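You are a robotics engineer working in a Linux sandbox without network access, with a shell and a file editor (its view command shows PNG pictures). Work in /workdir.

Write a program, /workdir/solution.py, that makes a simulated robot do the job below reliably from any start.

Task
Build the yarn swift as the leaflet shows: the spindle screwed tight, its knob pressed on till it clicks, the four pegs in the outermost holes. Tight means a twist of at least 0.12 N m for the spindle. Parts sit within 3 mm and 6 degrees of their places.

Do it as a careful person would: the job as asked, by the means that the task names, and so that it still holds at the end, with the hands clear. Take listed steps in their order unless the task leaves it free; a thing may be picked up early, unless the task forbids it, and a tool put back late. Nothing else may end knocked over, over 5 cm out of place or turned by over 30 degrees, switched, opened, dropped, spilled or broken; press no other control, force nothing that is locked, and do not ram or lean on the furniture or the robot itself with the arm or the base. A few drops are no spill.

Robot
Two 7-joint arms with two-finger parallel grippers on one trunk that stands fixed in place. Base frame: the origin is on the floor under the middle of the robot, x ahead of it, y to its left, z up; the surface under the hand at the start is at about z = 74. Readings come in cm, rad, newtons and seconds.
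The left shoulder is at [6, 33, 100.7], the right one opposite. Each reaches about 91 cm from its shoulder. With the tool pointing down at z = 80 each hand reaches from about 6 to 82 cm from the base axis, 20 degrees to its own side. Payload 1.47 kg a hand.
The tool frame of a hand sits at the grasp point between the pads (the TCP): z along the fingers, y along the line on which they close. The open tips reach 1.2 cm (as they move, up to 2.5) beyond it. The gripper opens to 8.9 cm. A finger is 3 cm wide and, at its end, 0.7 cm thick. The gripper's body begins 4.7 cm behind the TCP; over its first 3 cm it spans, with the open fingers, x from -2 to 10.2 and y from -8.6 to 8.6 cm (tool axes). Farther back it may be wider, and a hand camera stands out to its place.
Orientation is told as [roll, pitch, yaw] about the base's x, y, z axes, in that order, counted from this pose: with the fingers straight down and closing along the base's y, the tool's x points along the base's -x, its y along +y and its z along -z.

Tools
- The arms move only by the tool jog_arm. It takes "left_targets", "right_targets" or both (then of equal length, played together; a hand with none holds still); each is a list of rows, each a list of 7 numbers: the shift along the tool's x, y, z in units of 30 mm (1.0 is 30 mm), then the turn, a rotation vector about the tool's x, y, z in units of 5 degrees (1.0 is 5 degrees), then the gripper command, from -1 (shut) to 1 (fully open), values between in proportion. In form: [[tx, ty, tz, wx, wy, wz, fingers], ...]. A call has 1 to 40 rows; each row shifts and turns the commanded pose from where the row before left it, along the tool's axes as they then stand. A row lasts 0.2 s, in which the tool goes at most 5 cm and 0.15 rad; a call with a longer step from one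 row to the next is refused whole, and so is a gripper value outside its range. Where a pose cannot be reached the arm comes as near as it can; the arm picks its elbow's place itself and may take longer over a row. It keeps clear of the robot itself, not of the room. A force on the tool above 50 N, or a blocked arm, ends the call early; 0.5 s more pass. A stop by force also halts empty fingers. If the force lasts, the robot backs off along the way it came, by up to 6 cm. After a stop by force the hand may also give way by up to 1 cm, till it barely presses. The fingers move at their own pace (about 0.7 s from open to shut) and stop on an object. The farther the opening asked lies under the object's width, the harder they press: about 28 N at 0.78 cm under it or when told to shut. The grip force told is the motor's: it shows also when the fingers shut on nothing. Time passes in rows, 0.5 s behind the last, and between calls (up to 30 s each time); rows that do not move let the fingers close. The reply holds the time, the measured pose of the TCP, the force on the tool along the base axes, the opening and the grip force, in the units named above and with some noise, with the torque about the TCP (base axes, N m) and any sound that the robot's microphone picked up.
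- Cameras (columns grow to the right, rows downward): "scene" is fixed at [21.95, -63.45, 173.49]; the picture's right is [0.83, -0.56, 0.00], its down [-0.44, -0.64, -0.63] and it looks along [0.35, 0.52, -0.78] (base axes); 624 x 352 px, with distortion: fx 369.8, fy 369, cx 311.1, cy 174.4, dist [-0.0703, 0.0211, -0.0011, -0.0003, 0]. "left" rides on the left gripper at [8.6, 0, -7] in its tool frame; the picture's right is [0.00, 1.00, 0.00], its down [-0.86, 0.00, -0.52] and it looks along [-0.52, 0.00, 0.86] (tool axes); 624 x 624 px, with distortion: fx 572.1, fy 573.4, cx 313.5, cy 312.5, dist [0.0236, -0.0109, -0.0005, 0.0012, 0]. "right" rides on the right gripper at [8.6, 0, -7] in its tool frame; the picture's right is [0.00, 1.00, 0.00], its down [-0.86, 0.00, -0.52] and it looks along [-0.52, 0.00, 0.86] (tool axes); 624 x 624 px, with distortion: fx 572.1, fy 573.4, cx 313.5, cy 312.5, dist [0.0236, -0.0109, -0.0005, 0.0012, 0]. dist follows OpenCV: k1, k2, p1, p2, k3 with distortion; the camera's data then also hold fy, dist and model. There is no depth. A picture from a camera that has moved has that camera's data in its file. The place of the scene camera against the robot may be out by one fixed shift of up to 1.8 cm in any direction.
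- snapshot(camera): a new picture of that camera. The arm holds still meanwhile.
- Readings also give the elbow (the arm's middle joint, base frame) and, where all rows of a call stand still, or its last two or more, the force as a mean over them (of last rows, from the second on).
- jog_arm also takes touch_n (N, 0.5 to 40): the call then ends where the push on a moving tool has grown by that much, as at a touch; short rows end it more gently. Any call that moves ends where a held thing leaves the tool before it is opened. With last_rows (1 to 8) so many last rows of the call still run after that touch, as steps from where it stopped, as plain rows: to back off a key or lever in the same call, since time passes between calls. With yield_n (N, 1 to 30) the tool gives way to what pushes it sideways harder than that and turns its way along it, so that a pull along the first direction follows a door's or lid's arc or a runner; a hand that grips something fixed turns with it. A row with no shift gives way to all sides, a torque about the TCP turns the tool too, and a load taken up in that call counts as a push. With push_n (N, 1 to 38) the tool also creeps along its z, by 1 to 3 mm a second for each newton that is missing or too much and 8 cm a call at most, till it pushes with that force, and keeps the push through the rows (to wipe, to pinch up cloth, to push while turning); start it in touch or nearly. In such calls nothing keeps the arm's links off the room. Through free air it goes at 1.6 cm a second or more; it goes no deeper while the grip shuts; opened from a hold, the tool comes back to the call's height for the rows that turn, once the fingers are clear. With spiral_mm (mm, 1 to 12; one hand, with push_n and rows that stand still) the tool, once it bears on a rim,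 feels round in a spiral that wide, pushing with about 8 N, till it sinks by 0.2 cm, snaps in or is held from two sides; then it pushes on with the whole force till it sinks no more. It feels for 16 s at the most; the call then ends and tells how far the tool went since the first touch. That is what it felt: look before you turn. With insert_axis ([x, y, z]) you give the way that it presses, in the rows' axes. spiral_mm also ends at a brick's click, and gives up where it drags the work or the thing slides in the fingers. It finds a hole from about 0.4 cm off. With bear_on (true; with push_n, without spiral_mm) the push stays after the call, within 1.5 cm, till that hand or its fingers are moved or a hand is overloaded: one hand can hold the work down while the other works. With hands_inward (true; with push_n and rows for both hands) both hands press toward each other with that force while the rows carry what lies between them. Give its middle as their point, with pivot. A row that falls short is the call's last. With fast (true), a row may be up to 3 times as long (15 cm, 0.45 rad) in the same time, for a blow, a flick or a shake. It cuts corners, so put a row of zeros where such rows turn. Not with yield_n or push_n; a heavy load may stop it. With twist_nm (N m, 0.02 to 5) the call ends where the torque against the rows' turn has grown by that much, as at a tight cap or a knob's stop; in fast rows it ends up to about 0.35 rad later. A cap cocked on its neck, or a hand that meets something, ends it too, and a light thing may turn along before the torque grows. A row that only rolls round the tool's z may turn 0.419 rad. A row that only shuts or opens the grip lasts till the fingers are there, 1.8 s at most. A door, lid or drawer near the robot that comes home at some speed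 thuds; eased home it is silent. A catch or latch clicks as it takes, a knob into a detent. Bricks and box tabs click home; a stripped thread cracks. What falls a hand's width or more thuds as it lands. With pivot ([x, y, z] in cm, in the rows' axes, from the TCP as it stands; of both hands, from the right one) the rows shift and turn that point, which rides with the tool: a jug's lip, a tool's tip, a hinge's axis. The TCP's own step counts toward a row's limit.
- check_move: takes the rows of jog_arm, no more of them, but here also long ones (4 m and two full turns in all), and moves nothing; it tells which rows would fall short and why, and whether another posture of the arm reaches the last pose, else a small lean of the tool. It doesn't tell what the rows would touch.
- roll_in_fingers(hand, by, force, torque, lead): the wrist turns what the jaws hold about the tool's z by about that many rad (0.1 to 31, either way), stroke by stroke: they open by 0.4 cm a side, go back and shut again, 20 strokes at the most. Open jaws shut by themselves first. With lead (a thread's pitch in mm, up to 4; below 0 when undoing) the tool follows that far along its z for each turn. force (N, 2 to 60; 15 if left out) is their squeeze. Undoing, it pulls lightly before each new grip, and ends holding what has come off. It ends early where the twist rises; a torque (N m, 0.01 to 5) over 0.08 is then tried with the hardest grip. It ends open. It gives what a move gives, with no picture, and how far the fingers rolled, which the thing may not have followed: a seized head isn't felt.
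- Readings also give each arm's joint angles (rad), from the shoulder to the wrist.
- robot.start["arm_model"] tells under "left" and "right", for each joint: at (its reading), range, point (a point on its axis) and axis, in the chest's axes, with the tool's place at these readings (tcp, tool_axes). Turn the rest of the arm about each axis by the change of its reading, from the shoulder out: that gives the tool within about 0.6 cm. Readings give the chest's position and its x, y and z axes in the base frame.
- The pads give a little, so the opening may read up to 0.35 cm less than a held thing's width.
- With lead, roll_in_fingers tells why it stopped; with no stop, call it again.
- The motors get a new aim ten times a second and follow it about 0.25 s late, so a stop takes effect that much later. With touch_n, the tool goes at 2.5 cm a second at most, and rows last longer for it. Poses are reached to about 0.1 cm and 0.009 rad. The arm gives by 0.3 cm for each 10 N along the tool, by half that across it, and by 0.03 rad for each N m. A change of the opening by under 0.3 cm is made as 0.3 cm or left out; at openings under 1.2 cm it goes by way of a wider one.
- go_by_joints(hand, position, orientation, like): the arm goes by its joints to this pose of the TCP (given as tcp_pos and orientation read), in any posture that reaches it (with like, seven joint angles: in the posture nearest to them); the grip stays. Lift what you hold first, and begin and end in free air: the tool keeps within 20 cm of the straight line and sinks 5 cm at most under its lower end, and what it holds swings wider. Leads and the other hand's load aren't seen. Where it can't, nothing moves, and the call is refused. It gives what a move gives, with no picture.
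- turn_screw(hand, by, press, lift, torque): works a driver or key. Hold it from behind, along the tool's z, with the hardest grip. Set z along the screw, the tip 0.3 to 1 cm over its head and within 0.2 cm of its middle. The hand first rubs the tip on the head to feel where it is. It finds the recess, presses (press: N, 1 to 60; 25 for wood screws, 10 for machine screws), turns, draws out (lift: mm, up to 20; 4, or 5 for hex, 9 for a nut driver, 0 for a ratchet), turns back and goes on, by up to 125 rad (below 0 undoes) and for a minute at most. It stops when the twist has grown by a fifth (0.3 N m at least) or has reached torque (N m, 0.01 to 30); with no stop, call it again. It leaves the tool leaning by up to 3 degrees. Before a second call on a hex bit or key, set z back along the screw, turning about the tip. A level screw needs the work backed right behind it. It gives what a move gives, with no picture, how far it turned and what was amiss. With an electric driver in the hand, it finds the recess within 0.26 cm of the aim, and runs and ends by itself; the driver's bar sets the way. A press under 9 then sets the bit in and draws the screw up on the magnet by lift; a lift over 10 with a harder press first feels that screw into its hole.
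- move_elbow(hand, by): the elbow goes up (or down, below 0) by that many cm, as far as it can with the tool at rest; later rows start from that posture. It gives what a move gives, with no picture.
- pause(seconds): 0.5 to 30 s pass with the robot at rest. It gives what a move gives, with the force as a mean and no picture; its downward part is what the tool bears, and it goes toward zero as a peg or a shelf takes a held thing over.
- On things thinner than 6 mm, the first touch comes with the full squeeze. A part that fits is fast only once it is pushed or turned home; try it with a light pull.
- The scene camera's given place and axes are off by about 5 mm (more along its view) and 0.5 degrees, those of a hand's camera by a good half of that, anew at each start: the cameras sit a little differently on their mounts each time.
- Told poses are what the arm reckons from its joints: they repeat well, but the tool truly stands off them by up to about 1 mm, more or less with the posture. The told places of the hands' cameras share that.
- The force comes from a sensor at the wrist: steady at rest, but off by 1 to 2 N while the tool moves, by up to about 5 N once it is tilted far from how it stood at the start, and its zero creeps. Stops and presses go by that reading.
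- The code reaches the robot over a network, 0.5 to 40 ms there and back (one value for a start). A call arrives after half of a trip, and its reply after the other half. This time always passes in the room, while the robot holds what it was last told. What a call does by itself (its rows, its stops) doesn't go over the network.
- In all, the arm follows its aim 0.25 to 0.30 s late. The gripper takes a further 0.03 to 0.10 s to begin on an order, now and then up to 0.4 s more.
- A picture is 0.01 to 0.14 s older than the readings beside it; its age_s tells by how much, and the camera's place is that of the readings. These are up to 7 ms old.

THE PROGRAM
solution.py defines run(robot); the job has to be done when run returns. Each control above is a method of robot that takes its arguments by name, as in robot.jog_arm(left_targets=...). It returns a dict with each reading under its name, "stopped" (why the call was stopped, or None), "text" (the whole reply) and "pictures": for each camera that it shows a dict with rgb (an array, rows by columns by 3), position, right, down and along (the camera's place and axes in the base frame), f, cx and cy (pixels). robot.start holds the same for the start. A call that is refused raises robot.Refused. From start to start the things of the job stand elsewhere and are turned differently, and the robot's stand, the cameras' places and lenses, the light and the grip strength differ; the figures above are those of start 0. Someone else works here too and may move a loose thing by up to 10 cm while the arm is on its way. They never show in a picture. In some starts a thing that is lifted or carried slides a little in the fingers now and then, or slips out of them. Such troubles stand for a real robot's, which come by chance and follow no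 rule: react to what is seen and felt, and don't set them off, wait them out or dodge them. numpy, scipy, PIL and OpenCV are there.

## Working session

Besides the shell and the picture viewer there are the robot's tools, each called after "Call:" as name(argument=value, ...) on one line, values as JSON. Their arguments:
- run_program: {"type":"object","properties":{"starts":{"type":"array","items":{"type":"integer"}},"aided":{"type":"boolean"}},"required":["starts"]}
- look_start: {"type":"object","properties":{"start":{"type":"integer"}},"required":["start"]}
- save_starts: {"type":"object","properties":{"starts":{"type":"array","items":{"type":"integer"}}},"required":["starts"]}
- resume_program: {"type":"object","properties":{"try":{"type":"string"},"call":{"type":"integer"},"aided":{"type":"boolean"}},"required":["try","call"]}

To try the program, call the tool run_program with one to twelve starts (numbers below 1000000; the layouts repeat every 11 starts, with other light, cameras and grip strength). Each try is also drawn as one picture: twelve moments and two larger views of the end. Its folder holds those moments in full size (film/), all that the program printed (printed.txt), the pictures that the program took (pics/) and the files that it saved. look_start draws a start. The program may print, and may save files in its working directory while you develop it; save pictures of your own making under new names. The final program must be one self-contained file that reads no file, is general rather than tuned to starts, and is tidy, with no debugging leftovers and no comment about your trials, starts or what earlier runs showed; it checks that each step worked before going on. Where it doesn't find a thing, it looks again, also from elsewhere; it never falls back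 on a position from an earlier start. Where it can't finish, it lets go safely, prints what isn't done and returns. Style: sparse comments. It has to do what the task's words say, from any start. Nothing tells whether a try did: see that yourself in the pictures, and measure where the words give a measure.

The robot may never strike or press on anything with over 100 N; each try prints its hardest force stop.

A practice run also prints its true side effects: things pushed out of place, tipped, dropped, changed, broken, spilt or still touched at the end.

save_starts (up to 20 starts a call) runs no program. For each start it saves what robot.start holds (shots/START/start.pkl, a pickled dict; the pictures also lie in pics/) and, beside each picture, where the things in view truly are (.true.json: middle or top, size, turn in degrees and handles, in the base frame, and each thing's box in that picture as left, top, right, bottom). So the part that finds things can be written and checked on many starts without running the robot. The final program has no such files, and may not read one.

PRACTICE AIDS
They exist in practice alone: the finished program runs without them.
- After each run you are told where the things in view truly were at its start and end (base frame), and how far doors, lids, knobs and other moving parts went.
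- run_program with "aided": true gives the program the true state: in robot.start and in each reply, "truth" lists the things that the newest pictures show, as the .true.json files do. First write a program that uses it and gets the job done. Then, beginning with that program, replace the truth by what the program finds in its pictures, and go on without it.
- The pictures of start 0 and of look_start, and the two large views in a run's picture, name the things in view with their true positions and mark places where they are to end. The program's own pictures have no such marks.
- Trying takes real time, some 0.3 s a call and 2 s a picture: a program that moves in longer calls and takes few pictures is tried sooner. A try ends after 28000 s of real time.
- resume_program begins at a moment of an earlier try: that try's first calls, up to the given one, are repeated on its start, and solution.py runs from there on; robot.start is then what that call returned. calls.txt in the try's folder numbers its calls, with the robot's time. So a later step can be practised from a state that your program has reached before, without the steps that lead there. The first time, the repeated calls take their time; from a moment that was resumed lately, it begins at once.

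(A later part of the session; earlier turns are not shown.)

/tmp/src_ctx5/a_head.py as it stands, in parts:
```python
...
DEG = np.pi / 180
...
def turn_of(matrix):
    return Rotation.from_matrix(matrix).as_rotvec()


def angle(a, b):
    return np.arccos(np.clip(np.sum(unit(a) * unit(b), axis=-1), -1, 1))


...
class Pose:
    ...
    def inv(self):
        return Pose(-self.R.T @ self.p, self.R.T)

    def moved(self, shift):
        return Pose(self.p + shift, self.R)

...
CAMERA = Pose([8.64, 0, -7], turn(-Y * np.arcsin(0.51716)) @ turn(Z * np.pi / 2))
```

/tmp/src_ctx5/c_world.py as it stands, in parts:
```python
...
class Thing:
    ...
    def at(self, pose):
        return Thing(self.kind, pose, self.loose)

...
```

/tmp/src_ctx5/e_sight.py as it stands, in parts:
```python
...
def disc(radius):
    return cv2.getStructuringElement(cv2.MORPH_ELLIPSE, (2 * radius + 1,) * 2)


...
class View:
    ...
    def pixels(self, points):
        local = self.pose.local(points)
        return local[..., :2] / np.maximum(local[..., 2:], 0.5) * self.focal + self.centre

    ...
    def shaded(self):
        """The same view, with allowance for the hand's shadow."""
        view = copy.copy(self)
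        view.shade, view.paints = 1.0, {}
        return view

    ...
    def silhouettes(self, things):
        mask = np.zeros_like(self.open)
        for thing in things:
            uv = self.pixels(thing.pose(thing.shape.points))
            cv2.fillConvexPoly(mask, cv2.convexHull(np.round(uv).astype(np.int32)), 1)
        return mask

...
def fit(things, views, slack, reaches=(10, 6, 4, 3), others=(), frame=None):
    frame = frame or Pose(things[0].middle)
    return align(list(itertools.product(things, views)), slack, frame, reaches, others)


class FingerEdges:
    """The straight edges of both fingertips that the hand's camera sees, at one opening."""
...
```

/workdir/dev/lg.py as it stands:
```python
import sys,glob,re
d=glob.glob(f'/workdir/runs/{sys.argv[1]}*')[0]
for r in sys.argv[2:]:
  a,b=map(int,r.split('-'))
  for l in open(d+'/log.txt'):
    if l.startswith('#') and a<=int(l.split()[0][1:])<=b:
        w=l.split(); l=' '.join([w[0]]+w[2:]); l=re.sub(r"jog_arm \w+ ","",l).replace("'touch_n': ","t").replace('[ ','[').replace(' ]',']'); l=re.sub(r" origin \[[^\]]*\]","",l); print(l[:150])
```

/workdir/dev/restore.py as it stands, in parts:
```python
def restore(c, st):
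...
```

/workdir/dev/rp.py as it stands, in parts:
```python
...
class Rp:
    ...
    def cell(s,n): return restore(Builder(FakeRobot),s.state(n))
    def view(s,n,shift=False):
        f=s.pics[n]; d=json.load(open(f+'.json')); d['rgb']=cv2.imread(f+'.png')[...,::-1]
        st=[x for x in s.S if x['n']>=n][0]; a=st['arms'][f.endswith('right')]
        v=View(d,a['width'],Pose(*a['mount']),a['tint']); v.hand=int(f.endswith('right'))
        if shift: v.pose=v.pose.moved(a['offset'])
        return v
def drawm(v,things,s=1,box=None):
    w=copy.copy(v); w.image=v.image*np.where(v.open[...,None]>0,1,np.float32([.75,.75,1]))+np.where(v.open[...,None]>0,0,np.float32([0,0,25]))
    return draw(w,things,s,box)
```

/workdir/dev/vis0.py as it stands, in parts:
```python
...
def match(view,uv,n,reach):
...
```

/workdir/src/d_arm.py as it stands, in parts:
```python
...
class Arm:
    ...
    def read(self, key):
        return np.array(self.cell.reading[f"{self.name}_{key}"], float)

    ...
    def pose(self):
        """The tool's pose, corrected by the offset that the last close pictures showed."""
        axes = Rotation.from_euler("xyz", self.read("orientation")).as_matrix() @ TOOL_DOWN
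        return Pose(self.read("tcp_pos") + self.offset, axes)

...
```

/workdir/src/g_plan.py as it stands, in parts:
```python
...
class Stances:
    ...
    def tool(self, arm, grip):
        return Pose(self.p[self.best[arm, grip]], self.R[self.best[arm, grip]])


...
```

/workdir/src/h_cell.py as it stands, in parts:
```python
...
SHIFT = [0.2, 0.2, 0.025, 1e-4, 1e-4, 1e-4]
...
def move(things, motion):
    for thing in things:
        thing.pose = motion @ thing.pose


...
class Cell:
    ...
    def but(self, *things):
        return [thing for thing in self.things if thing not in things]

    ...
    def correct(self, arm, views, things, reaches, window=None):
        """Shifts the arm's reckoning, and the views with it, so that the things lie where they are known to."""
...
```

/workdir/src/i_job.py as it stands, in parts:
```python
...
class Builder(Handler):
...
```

```bash
cd /workdir; cat dev/lib.py | head -60; cat > /tmp/v1.py <<'E'
exec(open('/workdir/dev/rp.py').read())
R=Rp('runs/026_start24'); c=R.cell(96); print(c.foot.pose.p, c.foot.pose.yaw/DEG, [R.cell(n).foot.pose.p for n in (81,86)])
a=c.arms[1]
ims=[]
for n in (94,96):
    v=R.view(n,True); ims.append(drawm(v,c.base+[a.held.at(v.tool@a.hold)],1.3))
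cv2.imwrite('/tmp/a.png',np.hstack(ims))
E
OMP_NUM_THREADS=1 python3 /tmp/v1.py; python3 dev/lg.py 026_start24 40-76 | cut -c1-220
```

```text
import glob,pickle,sys,time,os
for _f in sorted(glob.glob('/workdir/src/*.py')): exec(compile(open(_f).read(),_f,'exec'))
np.set_printoptions(precision=2,suppress=True,linewidth=170)
def load(s):
    log=pickle.load(open(f'/workdir/data/sv/{s}.pkl','rb'))
    for l in log: l['pic']['rgb']=cv2.imdecode(l['pic']['rgb'],1); l['tool']=Pose(*l['tool'])
    return log
NAMES={'cross foot':'cross foot','glide washer':'washer','blue swift arm':'blue arm','white swift arm':'white arm','hub disc':'hub disc','skein peg':'peg','crank pin':'crank pin','crank grip':'crank grip','spindle':'spindle','spindle knob':'knob','swift foot':'foot','swift work board':'board','swift leaflet':'leaflet'}
def truth_of(log):
    T={}
    for l in log:
        for t in l['truth'] or []: T[t['name'],tuple(t['centre'])]=t
    return list(T.values())
def draw(view,things,s=1,box=None):
    im=np.ascontiguousarray(np.clip(view.image[...,::-1],0,255).astype(np.uint8)); x0=y0=0
    if box is not None: x0,y0,w,h=box; im=im[y0:y0+h,x0:x0+w]
    im=cv2.resize(im,None,fx=s,fy=s,interpolation=cv2.INTER_CUBIC)
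    for t in things:
        i,sil,uv,n=view.outline(t,things)
        for u,k in zip(uv,sil): cv2.circle(im,tuple(np.round(((u-[x0,y0]+.5)*s-.5)*16).astype(int)),12,(0,255,0) if k else (0,0,255),-1,cv2.LINE_AA,4)
    return im
def tile(ims,cols):
    ims=list(ims)+[ims[0]*0]*(-len(ims)%cols)
    return np.vstack([np.hstack(ims[i:i+cols]) for i in range(0,len(ims),cols)])
[65.02 -2.43 74.93] -90.61011627979643 [array([65.03, -2.94, 74.93]), array([65.03, -2.94, 74.93])]
#44 inspect left 2 offset [-0.06 0.02 -0.01] cross foot q0.84 at [62.27 31.7 76.09] |err [-0.03 0. -0.01] tilt 0.1/0 dyaw 0.4
#44 plan cross foot -1.0 left w3.6 c0.0 lean0d yaw101 -> foot goal
#49 taken w 3.61 grip 25.7
#51 truth cross foot [65.1, 5.0, 87.3] tilt 0
#51 hold cross foot mid [0. -0. -0.] rot [-0.1 0. 0.] q0.67 |err [-0.02 -0.01 -0.02] tilt 0.3/0 dyaw 0.2
#53 truth cross foot [65.0, -3.0, 79.6] tilt 0
#53 hold cross foot mid [0.01 -0. 0.] rot [-0. -0. 0.] q0.72 |err [-0.04 0.03 -0.04] tilt 0.1/0 dyaw -0.1
#53 inspect left 2 offset [-0.03 0.06 0.] foot |err [-0.03 0.08 0.03] tilt 0.0/0 dyaw -0.2
#53 insert lean0u yaw180 told seat [61.21 -2.97 77.52]
#55 15 {t3} row 12 : TOUCH p [61.21 -2.96 78.45] F [-0.4 0. -1.6] T [0.0, 0.02, 0.0] w 3.61
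#56 7 {t3} p [61.31 -2.93 77.51] F [-0.2 -0.3 -0.4] T [0.0, 0.04, 0.0] w 3.61
#56 inserted off [0.1 0.04 -0.01]
#60 truth cross foot [65.1, -2.9, 76.1] tilt 0
#60 inspect left 1 offset [-0.08 0.07 0.] cross foot q0.89 at [65.07 -2.87 76.1] |err [-0.03 0.03 0.] tilt 0.1/0 dyaw -0.2
#60 TIGHTEN
#60 BRING spindle [73.73 11.91 76.19] 1
#60 plan spindle 8.7 left w1.4 c0.3 lean7u yaw125 -> board via
#64 inspect left 2 offset [-0.02 -0. 0.01] spindle q0.80 at [73.73 11.91 76.16] |err [-0.07 0.11 0.06] tilt 102.9/103
#64 plan spindle 9.1 left w1.4 c0.8 lean7u yaw125 -> board via
#68 taken w 1.37 grip 26.2
#70 truth spindle [42.9, 3.6, 87.4] tilt 103
#70 hold spindle mid [0. -0.01 0.] rot [0. 0. 0.] q0.51 |err [-0.05 0.09 -0.01] tilt 103.0/103
#72 truth spindle [38.0, -3.0, 76.3] tilt 102
#72 hold spindle mid [-0. -0. -0.] rot [-0. -0. 0.] q0.50 |err [-0.04 0.09 0.01] tilt 102.7/102
#72 inspect left 2 offset [-0.07 -0.03 0.] foot |err [-0.07 0.06 0.03] tilt 0.0/0 dyaw -0.1
#72 insert lean7u yaw135 told seat [39.6 -4.51 76.9]
```

View /tmp/a.png

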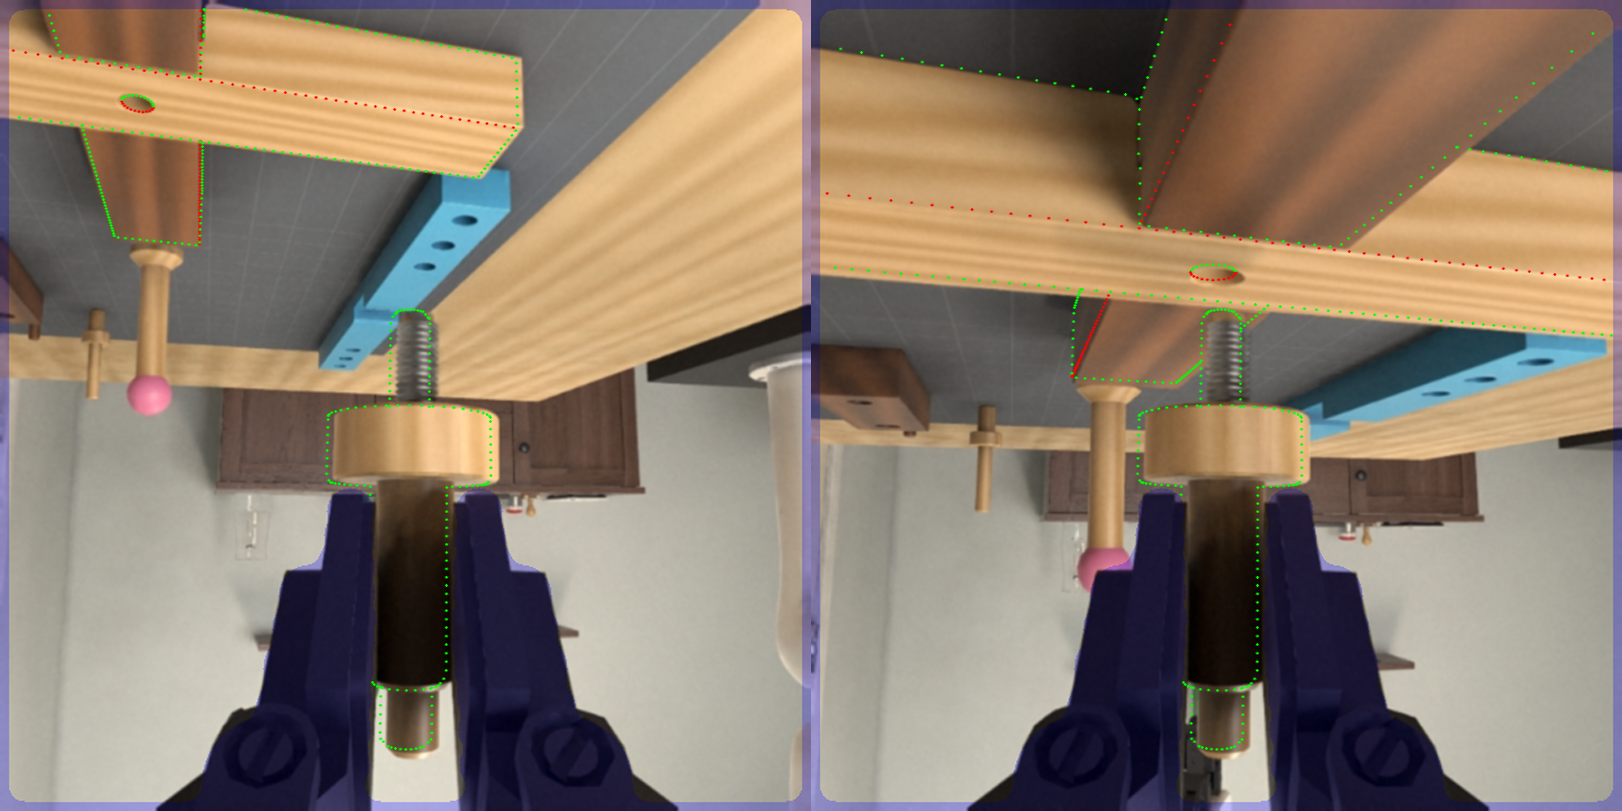

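```bash
cd /workdir; ls runs/026_start24/pics | sed -n 60,66p; python3 - <<'E'
import json,glob
f=sorted(glob.glob('/workdir/runs/026_start24/pics/*true*'))
print(len(f)); 
if f: print(open(f[30]).read()[:600])
E
cat dev/restore.py
```

```text
089_left.png
099_left.json
099_left.png
1001_right.json
1001_right.png
1007_right.json
1007_right.png
0


def restore(c, st):
    c.things[:] = [Thing(k, Pose(p, R), False) for k, p, R in st['fixed']]
    c.lost[:] = [c.parts[i] for i in st['lost']]
    for t, (p, R, e, s) in zip(c.parts, st['parts']):
        t.pose, t.entry = Pose(p, R), e
        if t not in c.lost: c.things.append(t)
    for t, (p, R, e, s) in zip(c.parts, st['parts']):
        if s: t.station = Station(min([o for o in c.things + c.lost if o.kind == s[0]], key=lambda o: norm(o.pose.p - s[1])), Pose(s[2], s[3]), s[4])
    c.base[:], c.rotor[:] = [c.parts[i] for i in st['base']], [c.parts[i] for i in st['rotor']]
    for a, d in zip(c.arms, st['arms']):
        a.mount, a.tint, a.offset, a.opening, a.span = Pose(*d['mount']), np.array(d['tint']), np.array(d['offset']), d['opening'], d['span']
        a.held, a.hold = (None if d['held'] is None else c.parts[d['held']]), d['hold'] and Pose(*d['hold'])
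    c.facing = st.get('facing') or -np.pi / 2
    holes = [c.places[p] for p in c.pegs]
    for i, (s, p) in st.get('places', {}).items():
        if c.parts[i] in c.pegs: c.places[c.parts[i]] = next(h for h in holes if h.support is c.parts[s] and norm(h.local.p - p) < .1)
    for t in c.base[1:] + c.rotor: t.station = c.places[t]
    return c
```

```bash
cd /workdir; cat > dev/t20.py <<'E'
exec(open('/workdir/dev/rp.py').read())
import re
for d in sys.argv[1:]:
    R=Rp(d); T={}
    for l in open(d+'/log.txt'):
        m=re.match(r'#(\d+) \S+\s+inspect \w+ 2 offset \[[^\]]*\] foot \|err \[([^\]]*)\]',l)
        if m: T[int(m[1])]=np.array(m[2].split(),float)
    for k,st in enumerate(R.S):
        if st['tag']!='inspect' or st['n'] not in T: continue
        ns=sorted(n for n in R.pics if n<=st['n'])[-2:]
        c=restore(Builder(FakeRobot),st); true=c.foot.pose.p-T[st['n']]
        before=restore(Builder(FakeRobot),R.S[k-1])
        a=c.arms[R.view(ns[0]).hand]
        out=f"#{st['n']} {a.name[0]} {a.held.kind[:6] if a.held else '':6} lean{angle(R.view(ns[1]).tool.axis,-Z)/DEG:.0f}{'u' if R.view(ns[1]).tool.R[2,0]>0 else 'd'} off{a.offset} was{T[st['n']][:2]}"
        for slack in ([.3,.3,.1,1e-4,1e-4,.05],[.3,.3,.1,.004,.004,.05]):
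            vs=[R.view(n,True).shaded() for n in ns]
            if a.held:
                for v in vs: v.open=v.open*(1-cv2.dilate(v.silhouettes([a.held.at((v.tool@a.hold).moved(a.offset))]),disc(4)))
            c=restore(Builder(FakeRobot),st); move(c.base,before.foot.pose@c.foot.pose.inv())
            m=fit(c.base,vs,slack,(14,9,6,4,3),c.but(c.arms[vs[0].hand].held),Pose(c.foot.pose.p))
            out+=f" | {(c.foot.pose.p-true)} t{turn_of(m.R)[:2]/DEG}"
        print(out)
E
OMP_NUM_THREADS=1 python3 dev/t20.py runs/026_start24 > /tmp/o1 & OMP_NUM_THREADS=1 python3 dev/t20.py runs/026_start25 > /tmp/o2; wait; cat /tmp/o1 /tmp/o2 | sed 's/\[ /[/g; s/  */ /g'
```

```text
#53 l cross lean0u off[-0.03 0.06 0. ] was[-0.03 0.08] | [-0.04 0.07 -0.01] t[-0. 0.] | [-0.04 0.07 -0. ] t[-0. 0.01]
#72 l spindl lean7u off[-0.07 -0.03 0. ] was[-0.07 0.06] | [-0.07 0.06 0.03] t[-0. -0.] | [-0.07 0.06 0.03] t[-0. -0.]
#96 r spindl lean50d off[-0.1 -0.07 -0.01] was[-0.08 0.56] | [-0.05 0.23 0.26] t[0. -0.] | [-0.05 0.23 0.26] t[0.07 -0.03]
#117 r spindl lean50d off[-0.09 0.01 -0.01] was[-0.08 0.66] | [-0.05 0.27 0.26] t[0. -0.] | [-0.05 0.28 0.27] t[0.03 -0.13]
#157 r spindl lean50d off[-0.08 -0. -0.01] was[-0.07 0.62] | [-0.04 0.29 0.25] t[0. -0.] | [-0.05 0.29 0.25] t[0.1 -0.05]
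#224 r spindl lean53u off[-0.13 -0.05 -0. ] was[-0.05 0.62] | [-0.05 0.62 0.03] t[0. -0.] | [-0.05 0.62 0.03] t[0. -0.]
#246 r spindl lean50d off[-0.09 0. -0.01] was[-0.03 0.64] | [-0.05 0.32 0.25] t[0. -0.] | [-0.06 0.32 0.25] t[0.12 -0.08]
#271 r spindl lean50d off[-0.09 0.01 -0.01] was[-0.12 0.66] | [-0.05 0.3 0.26] t[0. -0.] | [-0.05 0.3 0.26] t[0.08 -0.09]
#311 r spindl lean50d off[-0.09 0.03 -0.01] was[-0.16 0.71] | [-0.09 0.47 0.17] t[0. 0.] | [-0.06 0.38 0.23] t[0. -0.13]
#392 r spindl lean52u off[-0.14 -0.05 -0. ] was[-0.16 0.71] | [-0.16 0.71 0.03] t[0. 0.] | [-0.16 0.71 0.03] t[0. 0.]
#415 r spindl lean50d off[-0.09 0.04 -0.01] was[-0.13 0.67] | [-0.04 0.33 0.25] t[0. -0.] | [-0.04 0.33 0.26] t[0.08 -0.12]
#441 r spindl lean50d off[-0.08 -0. -0.01] was[-0.15 0.69] | [-0.11 0.55 0.11] t[0. 0.] | [-0.11 0.56 0.1 ] t[0.05 0.03]
#478 r spindl lean50d off[-0.1 -0.04 -0.01] was[-0.11 0.59] | [-0.05 0.25 0.25] t[0. -0.] | [-0.05 0.25 0.25] t[0.08 -0.03]
#550 r spindl lean52u off[-0.14 -0.05 -0. ] was[-0.06 0.59] | [-0.06 0.59 0.03] t[0. -0.] | [-0.06 0.59 0.03] t[0. -0.]
#572 l spindl lean7u off[-0.09 -0.02 0. ] was[-0.06 0.59] | [-0.06 0.59 0.03] t[0. 0.] | [-0.06 0.59 0.03] t[0. 0.]
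#590 l spindl lean7u off[-0.06 -0.02 0. ] was[-0.07 0.58] | [-0.07 0.58 0.03] t[0. -0.] | [-0.07 0.58 0.03] t[0. -0.]
#609 r spindl lean7d off[-0.11 0.05 -0. ] was[0.32 0.35] | [0.3 0.36 0.04] t[0. -0.] | [0.3 0.36 0.04] t[0.01 -0.01]
#630 r spindl lean7u off[0.2 -0.2 -0. ] was[0.37 0.34] | [0.37 0.34 0.03] t[-0. 0.] | [0.37 0.34 0.03] t[-0. 0.]
#648 r spindl lean50d off[-0.2 0.29 -0.05] was[0.15 0.22] | [-0.04 0.3 0.17] t[0. -0.] | [-0.05 0.33 0.18] t[0.01 -0.04]
#752 r washer lean20u off[-0.09 0.05 -0. ] was[-0.23 0.04] | [-0.2 0.03 0.23] t[-0. -0.] | [-0.2 0.03 0.23] t[-0.09 -0.04]
#774 l blue a lean0d off[-0.05 -0.08 0. ] was[-0.11 -0.12] | [-0.11 -0.12 0.02] t[-0. 0.] | [-0.11 -0.12 0.02] t[-0.04 0.01]
#796 r white lean0d off[0.1 0.04 -0. ] was[-0.01 -0.06] | [0.01 -0.02 0.15] t[-0. 0.] | [0.01 -0.02 0.15] t[-0.05 0.08]
#819 r hub di lean0u off[0.09 -0.07 -0. ] was[-0.12 -0.14] | [-0.06 -0.12 0.14] t[-0. 0.] | [-0.07 -0.12 0.14] t[-0. 0.03]
#843 r knob lean20d off[-0.06 0.06 -0. ] was[-0.13 -0.17] | [-0.14 -0.14 0.06] t[-0. -0.] | [-0.14 -0.14 0.06] t[-0.02 -0. ]
#871 l knob lean20d off[-0.05 0.04 0. ] was[-0.19 0.08] | [-0.19 0.08 0.03] t[0. 0.] | [-0.19 0.08 0.03] t[0. 0.]
#901 l knob lean20d off[-0.03 0.04 0. ] was[5.08 -1.13] | [5.08 -1.13 0.03] t[0. 0.] | [5.08 -1.13 0.03] t[0. 0.]
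#941 r knob lean0d off[0.08 -0.09 -0. ] was[-0.11 -0.13] | [-0.04 -0.1 0.18] t[0. 0.] | [-0.04 -0.1 0.18] t[0.02 0.07]
#968 l peg lean30u off[-0.01 0.02 0. ] was[-0.09 -0.01] | [-0.1 -0.02 -0. ] t[-0. 0.] | [-0.1 -0.02 -0. ] t[-0.02 0.01]
#990 r peg lean0u off[0.07 -0. -0. ] was[-0.01 -0.22] | [-0.14 -0.26 0.08] t[0. 0.] | [-0.14 -0.25 0.08] t[0.01 0.05]
#1008 r peg lean30u off[-0.04 0.14 -0.01] was[-0.18 0.33] | [-0.19 -0.39 0.03] t[0. -0.] | [-0.19 -0.39 0.03] t[0.01 -0.01]
#1027 r peg lean38u off[-0.08 -0. -0. ] was[-0.18 0.35] | [-0.18 0.35 0.03] t[0. 0.] | [-0.18 0.35 0.03] t[0. 0.]
#1050 l peg lean60u off[-0.07 0. 0.01] was[-0.21 0.03] | [-0.19 0.03 0.02] t[0. -0.] | [-0.19 0.03 0.02] t[0.02 -0.01]
#1068 l crank lean15u off[-0.12 0.08 0. ] was[-0.16 0.04] | [-0.16 0.04 0.03] t[-0. 0.] | [-0.16 0.02 0.04] t[-0.19 0.01]
#1091 l crank lean15u off[-0.08 0.08 -0. ] was[-0.15 0.07] | [-0.15 0.07 0.03] t[-0. 0.] | [-0.16 0.06 0.01] t[-0.19 0.06]
#1111 r crank lean0u off[0.11 0.17 -0. ] was[-0.05 0.22] | [-0.03 0.22 0.21] t[-0. 0.] | [-0.04 0.22 0.19] t[-0.08 0.16]
#52 l spindl lean13u off[0.12 0.07 0. ] was[-0.03 -0.1 ] | [-0.02 -0.09 -0.01] t[-0. -0.] | [-0.02 -0.09 -0.01] t[-0.01 -0.01]
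#72 l spindl lean7d off[0.01 0.06 0.01] was[-0.03 -0.1 ] | [-0.03 -0.1 0. ] t[0. 0.] | [-0.03 -0.1 0. ] t[0. 0.]
#101 l cross lean0u off[-0.01 0.07 0. ] was[-0.02 0.09] | [-0.02 -0. -0.03] t[-0. 0.] | [-0.02 -0.01 -0.03] t[-0. 0.01]
#122 l spindl lean7d off[-0.05 -0. 0. ] was[-0.04 0.08] | [-0.04 0.08 0. ] t[0. 0.] | [-0.04 0.08 0. ] t[0. 0.]
#144 r spindl lean50d off[-0.18 0.07 -0.02] was[0.01 0.13] | [-0.05 0.15 0.03] t[0. 0.] | [-0.06 0.15 0.04] t[0.01 0.06]
#259 r washer lean10u off[-0.04 -0.01 -0.01] was[-0. -0.04] | [-0. -0.04 -0.01] t[-0. 0.] | [-0. -0.04 -0.01] t[-0.07 0.07]
#280 l blue a lean0u off[-0.03 0.08 0. ] was[-0.01 -0.09] | [-0.02 -0.09 -0.01] t[0. 0.] | [-0.02 -0.09 -0.02] t[0.02 0.06]
#306 l white lean1u off[0.04 0.05 -0. ] was[0.03 0.03] | [0.03 -0.02 -0.05] t[0. 0.] | [0.02 -0.02 -0.05] t[0.01 0.11]
#328 r hub di lean20u off[-0.02 0.05 -0. ] was[-0.03 0.04] | [-0.02 0.04 -0.02] t[-0. 0.] | [-0.02 0.04 -0.02] t[-0.04 0.07]
#354 r knob lean25u off[-0.08 0.05 0. ] was[-0.03 0.03] | [-0.03 0.03 -0.01] t[-0. 0.] | [-0.04 0.03 -0.01] t[-0.03 0.13]
#381 l knob lean5u off[-0.03 -0. 0. ] was[-0.08 -0.11] | [-0.08 -0.11 -0. ] t[-0. 0.] | [-0.08 -0.11 -0. ] t[-0. 0.01]
#408 r knob lean40d off[-0.15 0.03 -0.04] was[0.09 0.03] | [0.09 0.03 0. ] t[-0. 0.] | [0.09 0.03 0. ] t[-0. 0.]
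#437 r knob lean50u off[-0.09 -0. -0. ] was[0.02 0.14] | [-0.03 0.13 0.06] t[0. 0.] | [-0.03 0.13 0.05] t[0.01 0.04]
#464 l knob lean0u off[-0.03 0.06 0. ] was[-0.02 -0.04] | [-0.05 -0.02 -0.07] t[-0. 0.] | [-0.05 -0.02 -0.07] t[-0.03 0.08]
#508 l peg lean45u off[-0.05 0.04 -0. ] was[-0.08 -0.12] | [-0.08 -0.12 -0. ] t[0. -0.] | [-0.08 -0.12 -0. ] t[0. -0.]
#529 r peg lean0u off[-0.04 0.04 0. ] was[-0.02 0. ] | [-0.02 0. -0. ] t[-0. -0.] | [-0.02 0. -0. ] t[-0. -0.]
#547 r peg lean30u off[0. 0.01 -0. ] was[0. 0.03] | [-0.01 0.05 -0.05] t[0. 0.] | [-0.01 0.05 -0.05] t[0.02 0.01]
#569 r peg lean40d off[-0.11 0.07 0. ] was[-0.02 -0.02] | [-0.02 -0.02 0. ] t[0. 0.] | [-0.02 -0.02 0. ] t[0. 0.]
#596 l crank lean0u off[-0.03 -0. 0. ] was[-0.06 -0.06] | [-0.05 -0.06 0.04] t[-0. -0.] | [-0.04 -0.07 0.04] t[-0.11 -0.02]
#626 l crank lean15u off[-0.01 0.07 0. ] was[-0.02 -0.06] | [-0.02 -0.06 -0.03] t[-0. 0.] | [-0.03 -0.07 -0.02] t[-0.1 0.17]
```

```bash
cd /workdir; cat > /tmp/v1.py <<'E'
exec(open('/workdir/dev/rp.py').read())
for s in (24,25,33,34):
    R=Rp(f'runs/026_start{s}'); c=R.cell(60)
    for a in c.arms:
        d=CAMERA.inv()@a.mount; print(s,a.name,d.p,turn_of(d.R)/DEG)
R=Rp('runs/026_start24'); print(sorted(R.pics)[:22])
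c=R.cell(60); ims=[]
Q={int(l.split()[0]):l for l in open(R.dir+'/calls.txt') if l[0].isdigit()}
ns=[n for n in sorted(R.pics) if R.pics[n].endswith('right')][:4]
for n,w in zip(ns,(8.88,6.6,4.4,2.2)):
    v=R.view(n); v.open=v.open*0+1
    f=Thing(None,v.tool,shape=FingerEdges(w))
    im=np.ascontiguousarray(np.clip(v.image[...,::-1]*2.2,0,255).astype(np.uint8))[330:560]
    im=cv2.resize(im,None,fx=2,fy=2,interpolation=cv2.INTER_CUBIC)
    for u in v.pixels(f.pose(f.shape.points)): cv2.circle(im,tuple(np.round(((u-[0,330]+.5)*2-.5)*16).astype(int)),14,(0,255,0),-1,cv2.LINE_AA,4)
    ims.append(im)
cv2.imwrite('/tmp/a.png',np.vstack(ims))
E
OMP_NUM_THREADS=1 python3 /tmp/v1.py
```

```text
24 left [0.33 0.16 0.3 ] [ 0.27  0.15 -0.25]
24 right [-0.14 -0.11 -0.42] [ 0.05  0.12 -0.15]
25 left [-0.01  0.37 -0.02] [-0.02 -0.1  -0.21]
25 right [0.16 0.21 0.18] [-0.19  0.3  -0.18]
33 left [ 0.01 -0.18  0.24] [-0.28 -0.04  0.3 ]
33 right [-0.18  0.02  0.05] [ 0.04 -0.18  0.14]
34 left [ 0.2  -0.11  0.09] [-0.06  0.32  0.02]
34 right [-0.1  -0.24 -0.24] [ 0.12 -0.06 -0.03]
[4, 6, 8, 10, 12, 14, 16, 18, 20, 23, 25, 27, 29, 31, 33, 35, 37, 39, 42, 44, 51, 53]
```

View /tmp/a.png

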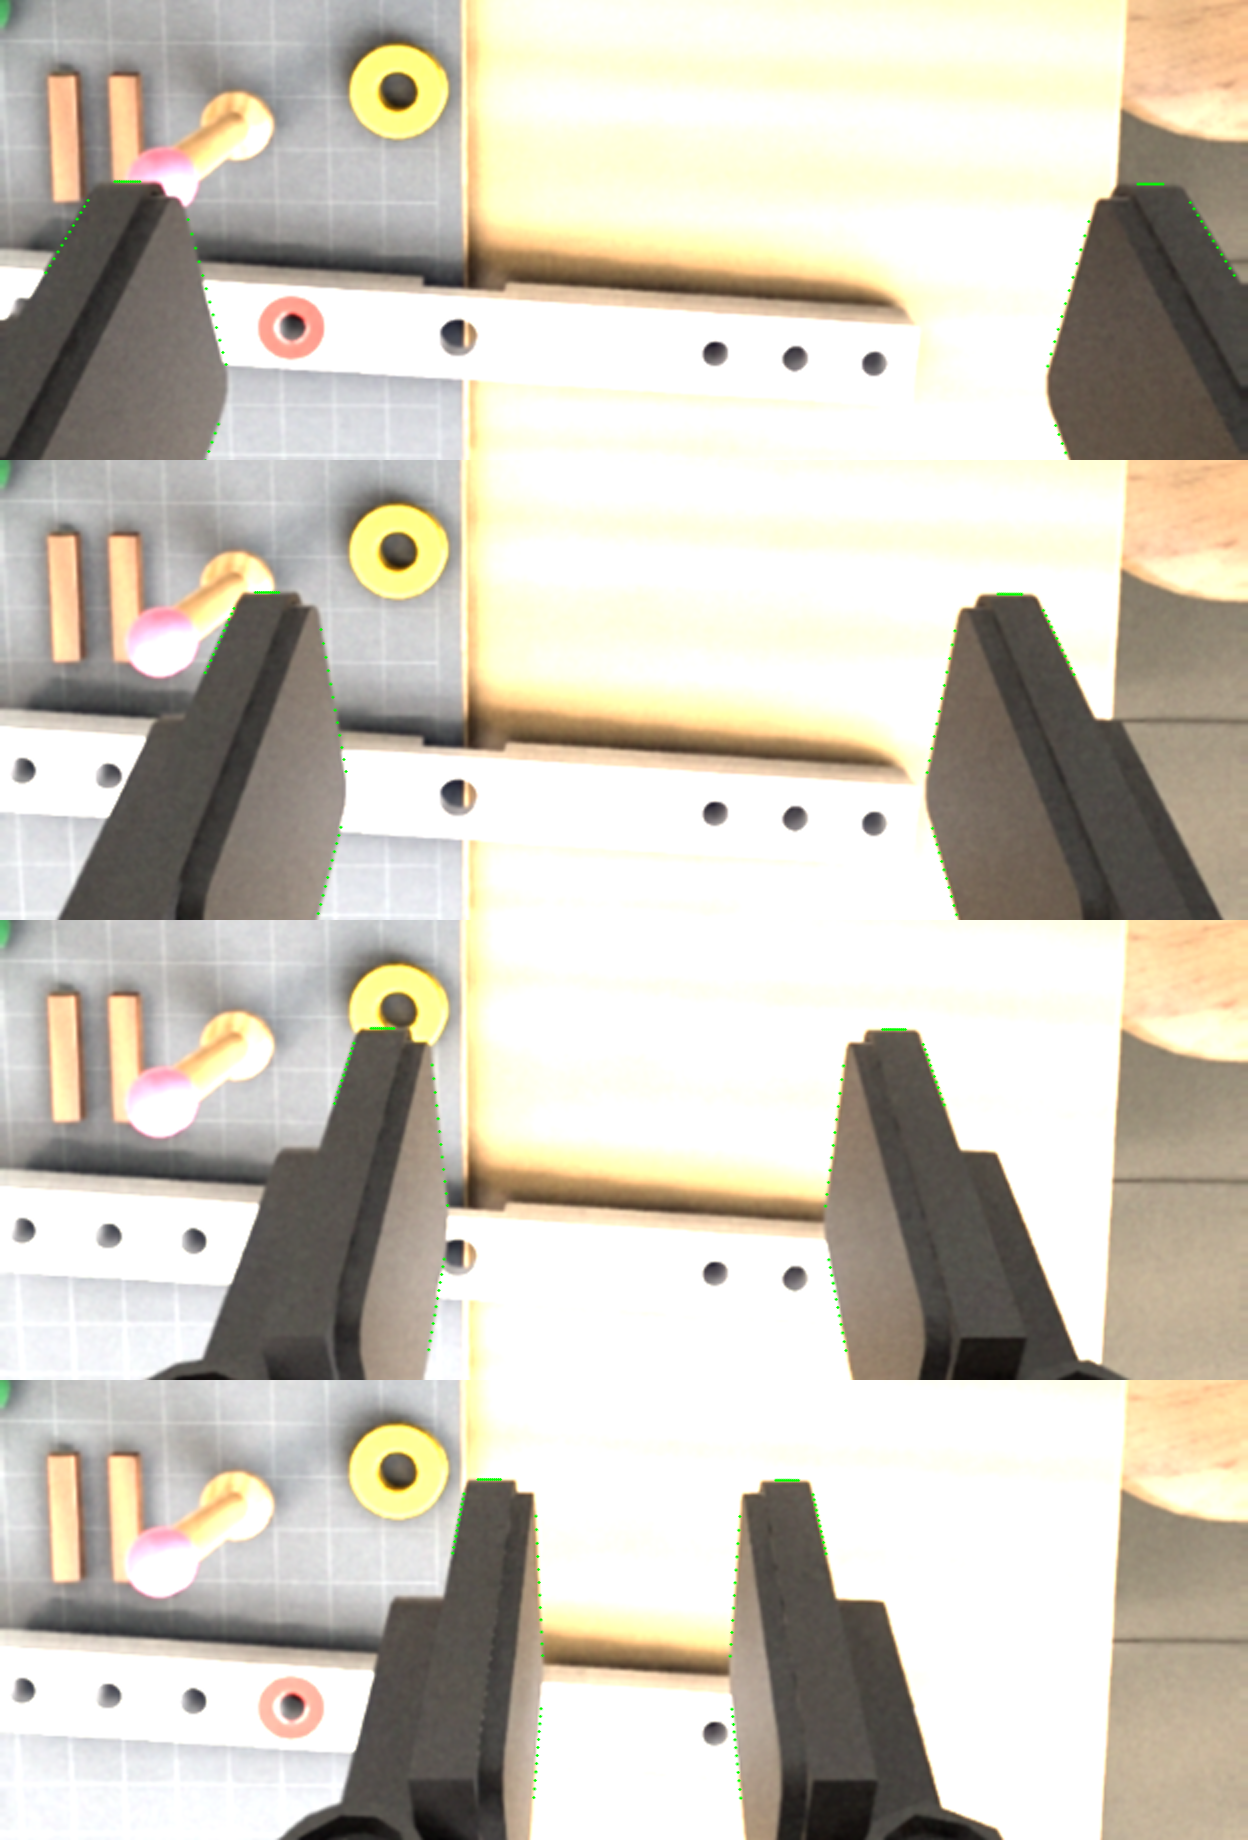

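```bash
cd /workdir; cat > dev/t21.py <<'E'
exec(open('/workdir/dev/rp.py').read())
import re
SHIFT[2]=0.12
for d in sys.argv[1:]:
    R=Rp(d); T={}; H={}
    for l in open(d+'/log.txt'):
        m=re.match(r'#(\d+) \S+\s+hold .*\|err \[([^\]]*)\]',l)
        if m: H[int(m[1])]=np.array(m[2].split(),float)
    for k,st in enumerate(R.S):
        if st['tag']!='inspect': continue
        ns=sorted(n for n in R.pics if n<=st['n'])[-2:]
        if ns[1]-ns[0]>2: continue
        c=restore(Builder(FakeRobot),st); a=c.arms[R.view(ns[0]).hand]
        out=f"#{st['n']} {a.name[0]} {a.held.kind[:6] if a.held else '':6} lean{angle(R.view(ns[1]).tool.axis,-Z)/DEG:.0f}{'u' if R.view(ns[1]).tool.R[2,0]>0 else 'd'} off{a.offset}"
        vs=[R.view(n) for n in ns]
        if a.held:
            for v in vs: v.open=v.open*(1-cv2.dilate(v.silhouettes([a.held.at((v.tool@a.hold))]),disc(4)))
        a.offset=np.zeros(3); c.correct(a,vs,c.but(a.held,*c.base,*c.rotor),(10,6,4,3)); out+=f' -> {a.offset}'
        m=fit(c.base,[v.shaded() for v in vs],[.3,.3,.1,1e-4,1e-4,.05],(14,9,6,4,3),c.but(a.held),Pose(c.foot.pose.p))
        print(out,f'base dz {-m.p[2]:.2f} total {a.offset[2]-m.p[2]:.2f}', f'held {-H[st["n"]][2]:.2f}' if st['n'] in H else '')
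E
OMP_NUM_THREADS=1 python3 dev/t21.py runs/026_start24 > /tmp/o1 & OMP_NUM_THREADS=1 python3 dev/t21.py runs/026_start34 > /tmp/o2; wait; cat /tmp/o1 /tmp/o2 | sed 's/\[ /[/g; s/  */ /g' | awk 'NR<12 || NR>32'
```

```text
#44 l lean0u off[-0.06 0.02 -0.01] -> [-0.06 0.02 -0.01] base dz -0.00 total -0.01 
#53 l cross lean0u off[-0.03 0.06 0. ] -> [-0.02 0.04 0.04] base dz 0.02 total 0.05 held 0.04
#64 l lean7u off[-0.02 -0. 0.01] -> [-0.02 -0.01 0.02] base dz 0.06 total 0.08 
#72 l spindl lean7u off[-0.07 -0.03 0. ] -> [-0.07 -0.04 0.03] base dz 0.00 total 0.03 held -0.01
#86 r lean53u off[-0.1 -0.04 0. ] -> [-0.09 -0.05 0.03] base dz -0.00 total 0.03 
#96 r spindl lean50d off[-0.1 -0.07 -0.01] -> [-0.11 -0.15 -0.34] base dz 0.08 total -0.26 held -0.26
#117 r spindl lean50d off[-0.09 0.01 -0.01] -> [-0.12 -0.07 -0.36] base dz 0.08 total -0.29 held -0.22
#157 r spindl lean50d off[-0.08 -0. -0.01] -> [-0.09 -0.11 -0.34] base dz 0.09 total -0.25 held -0.25
#234 r lean53u off[-0.13 -0.02 -0.01] -> [-0.15 -0.02 -0.11] base dz -0.00 total -0.11 
#246 r spindl lean50d off[-0.09 0. -0.01] -> [-0.1 -0.11 -0.35] base dz 0.09 total -0.26 held -0.27
#271 r spindl lean50d off[-0.09 0.01 -0.01] -> [-0.11 -0.11 -0.35] base dz 0.09 total -0.26 held -0.24
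#788 r lean3d off[-0.26 -0.12 -0.03] -> [-0.24 -0.08 -0.14] base dz -0.00 total -0.14 
#796 r white lean0d off[0.1 0.04 -0. ] -> [0.01 0.21 -0.13] base dz -0.04 total -0.18 held -0.28
#809 r lean0u off[-0.1 -0.13 -0.02] -> [-0.11 -0.12 -0.1 ] base dz -0.00 total -0.10 
#819 r hub di lean0u off[0.09 -0.07 -0. ] -> [0.07 -0.04 -0.09] base dz -0.05 total -0.14 held -0.07
#832 r lean0u off[-0.01 -0.01 -0.02] -> [-0.08 -0.03 -0.26] base dz -0.07 total -0.33 
#836 r lean4u off[-0.03 -0.08 -0.01] -> [-0.05 -0.09 -0.06] base dz -0.04 total -0.09 
#843 r knob lean20d off[-0.06 0.06 -0. ] -> [-0.08 0.12 -0.21] base dz 0.05 total -0.16 held -0.10
#857 r lean0u off[-0.02 0.22 0. ] -> [-0.03 0.18 0.01] base dz -0.01 total 0.00 
#862 l lean3u off[-0.1 0.16 0. ] -> [-0.1 0.14 0.05] base dz -0.00 total 0.05 
#871 l knob lean20d off[-0.05 0.04 0. ] -> [-0.06 0.04 0.02] base dz -0.00 total 0.02 held 0.12
#887 r lean0u off[-0.04 -0.43 -0. ] -> [-0.03 -0.4 -0.02] base dz -0.00 total -0.02 
#892 l lean6u off[-0.11 -0.08 -0. ] -> [-0.1 -0.09 0.04] base dz -0.00 total 0.04 
#901 l knob lean20d off[-0.03 0.04 0. ] -> [-0.05 0.04 0.03] base dz -0.00 total 0.03 held 0.11
#916 r lean0u off[-0.01 -0.38 -0.01] -> [-0.01 -0.35 -0.04] base dz -0.00 total -0.04 
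#920 r lean20d off[-0.08 0.04 -0. ] -> [-0.03 -0.15 -0.29] base dz 0.09 total -0.20 
#924 r lean0d off[0.09 -0.05 -0. ] -> [0.08 -0.07 -0.03] base dz -0.00 total -0.03 
#941 r knob lean0d off[0.08 -0.09 -0. ] -> [0.06 -0.07 -0.08] base dz -0.09 total -0.17 held -0.10
#949 r lean0d off[0.12 -0.08 -0. ] -> [0.11 -0.07 -0.06] base dz -0.06 total -0.12 
#959 l lean30u off[-0.04 0.02 0. ] -> [-0.04 0.02 0.01] base dz 0.00 total 0.01 
#968 l peg lean30u off[-0.01 0.02 0. ] -> [-0.01 0.01 0.02] base dz 0.02 total 0.04 held -0.01
#982 r lean0u off[0.13 0. -0.01] -> [0.12 0. -0.01] base dz -0.00 total -0.01 
#990 r peg lean0u off[0.07 -0. -0. ] -> [0.07 -0. -0.03] base dz -0.03 total -0.06 held 0.01
#1000 r lean30u off[-0.06 -0.02 -0.01] -> [-0.07 -0.02 -0.11] base dz -0.00 total -0.11 
#1008 r peg lean30u off[-0.04 0.14 -0.01] -> [-0.05 0.07 -0.12] base dz -0.02 total -0.14 held -0.09
#1018 r lean38u off[-0.04 0.08 -0.01] -> [-0.04 0.08 -0.08] base dz -0.00 total -0.08 
#1027 r peg lean38u off[-0.08 -0. -0. ] -> [-0.07 -0. -0.02] base dz -0.00 total -0.02 held 0.16
#1039 l lean32d off[-0.01 0.16 0. ] -> [-0.01 0.16 -0. ] base dz -0.00 total -0.00 
#1060 l lean15u off[-0.06 0.04 0. ] -> [-0.06 0.04 -0.02] base dz 0.00 total -0.01 
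#1068 l crank lean15u off[-0.12 0.08 0. ] -> [-0.12 0.08 0. ] base dz 0.00 total 0.00 held -0.01
#1081 l lean15u off[-0.04 0.01 -0.01] -> [-0.05 0.01 -0.05] base dz -0.00 total -0.05 
#1091 l crank lean15u off[-0.08 0.08 -0. ] -> [-0.08 0.08 -0. ] base dz 0.00 total 0.00 held 0.01
#1102 r lean0d off[0.08 0.11 -0.02] -> [0.07 0.11 -0.05] base dz -0.12 total -0.18 
#1111 r crank lean0u off[0.11 0.17 -0. ] -> [0.05 0.12 -0.08] base dz -0.15 total -0.23 held -0.27
#1127 r lean0u off[0.03 0. -0. ] -> [0.03 0. -0.01] base dz -0.11 total -0.12 
#52 l lean0u off[-0.2 0.18 -0.01] -> [-0.2 0.18 -0.01] base dz 0.00 total -0.01 
#63 l cross lean0u off[-0.06 0.11 -0. ] -> [-0.06 0.11 -0. ] base dz 0.07 total 0.06 held -0.01
#83 l cross lean0u off[-0.07 0.13 0. ] -> [-0.06 0.13 0.01] base dz 0.06 total 0.07 held 0.01
#106 l lean16d off[-0.12 0.17 -0.02] -> [-0.17 0.09 -0.09] base dz 0.04 total -0.05 
#116 l spindl lean7d off[-0.28 0.06 -0. ] -> [-0.26 0.06 -0.03] base dz -0.00 total -0.03 held -0.12
#136 l spindl lean50d off[-0.23 0.24 -0.04] -> [-0.22 0.12 -0.11] base dz 0.07 total -0.04 held 0.02
#156 r lean0u off[-0.1 0.13 0.01] -> [-0.1 0.14 0.02] base dz 0.03 total 0.05 
#219 r lean0u off[-0.12 0.11 0.01] -> [-0.12 0.11 0.02] base dz 0.04 total 0.05 
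#223 r lean20u off[-0.04 0.09 0. ] -> [-0.04 0.09 0.01] base dz 0.03 total 0.04 
#233 r washer lean20u off[-0.05 0.06 -0. ] -> [-0.05 0.06 -0.01] base dz 0.03 total 0.02 held 0.05
#246 l lean1d off[-0.22 -0.03 -0. ] -> [-0.22 -0.04 0.01] base dz -0.00 total 0.01 
#254 l blue a lean0d off[-0.11 -0.08 -0. ] -> [-0.11 -0.06 -0.03] base dz 0.04 total 0.01 held 0.05
#268 r lean0u off[-0.1 0.13 0.02] -> [-0.11 0.14 0.03] base dz -0.00 total 0.03 
#278 r white lean0u off[-0.07 0.09 0. ] -> [-0.07 0.11 0.02] base dz 0.04 total 0.07 held 0.07
#288 r lean0d off[-0.09 0.05 0. ] -> [-0.09 0.05 0.02] base dz -0.00 total 0.02 
#296 r hub di lean0d off[-0.03 0.09 0. ] -> [-0.01 0.13 0.04] base dz -0.03 total 0.01 held 0.06
#314 r lean15d off[-0.07 0.03 -0.01] -> [-0.1 0.03 -0.07] base dz -0.00 total -0.07 
#318 r lean15u off[-0.08 0.05 0.01] -> [-0.08 0.05 0.02] base dz -0.00 total 0.02 
#325 r knob lean15u off[-0.05 0.07 0. ] -> [-0.03 0.1 0.04] base dz -0.01 total 0.03 held 0.05
#352 r lean0u off[-0.09 -0.06 0. ] -> [-0.11 -0.06 -0.01] base dz 0.05 total 0.04 
#361 r lean29u off[-0.07 0.05 0.03] -> [-0.07 0.05 0.08] base dz 0.01 total 0.09 
#370 r peg lean30u off[-0.05 0.03 0. ] -> [-0.05 0.02 0.05] base dz -0.04 total 0.01 held 0.04
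#382 r lean14u off[-0.06 0.05 0.02] -> [-0.05 0.06 0.05] base dz -0.03 total 0.03 
#391 r peg lean15u off[-0.03 0.04 0.01] -> [-0.02 0.05 0.06] base dz 0.03 total 0.09 held 0.03
#403 r lean1d off[-0.04 0. 0. ] -> [-0.03 0. 0.03] base dz -0.00 total 0.03 
#415 r peg lean0u off[-0.1 0.03 0. ] -> [-0.1 0.03 0.01] base dz 0.03 total 0.04 held 0.24
```

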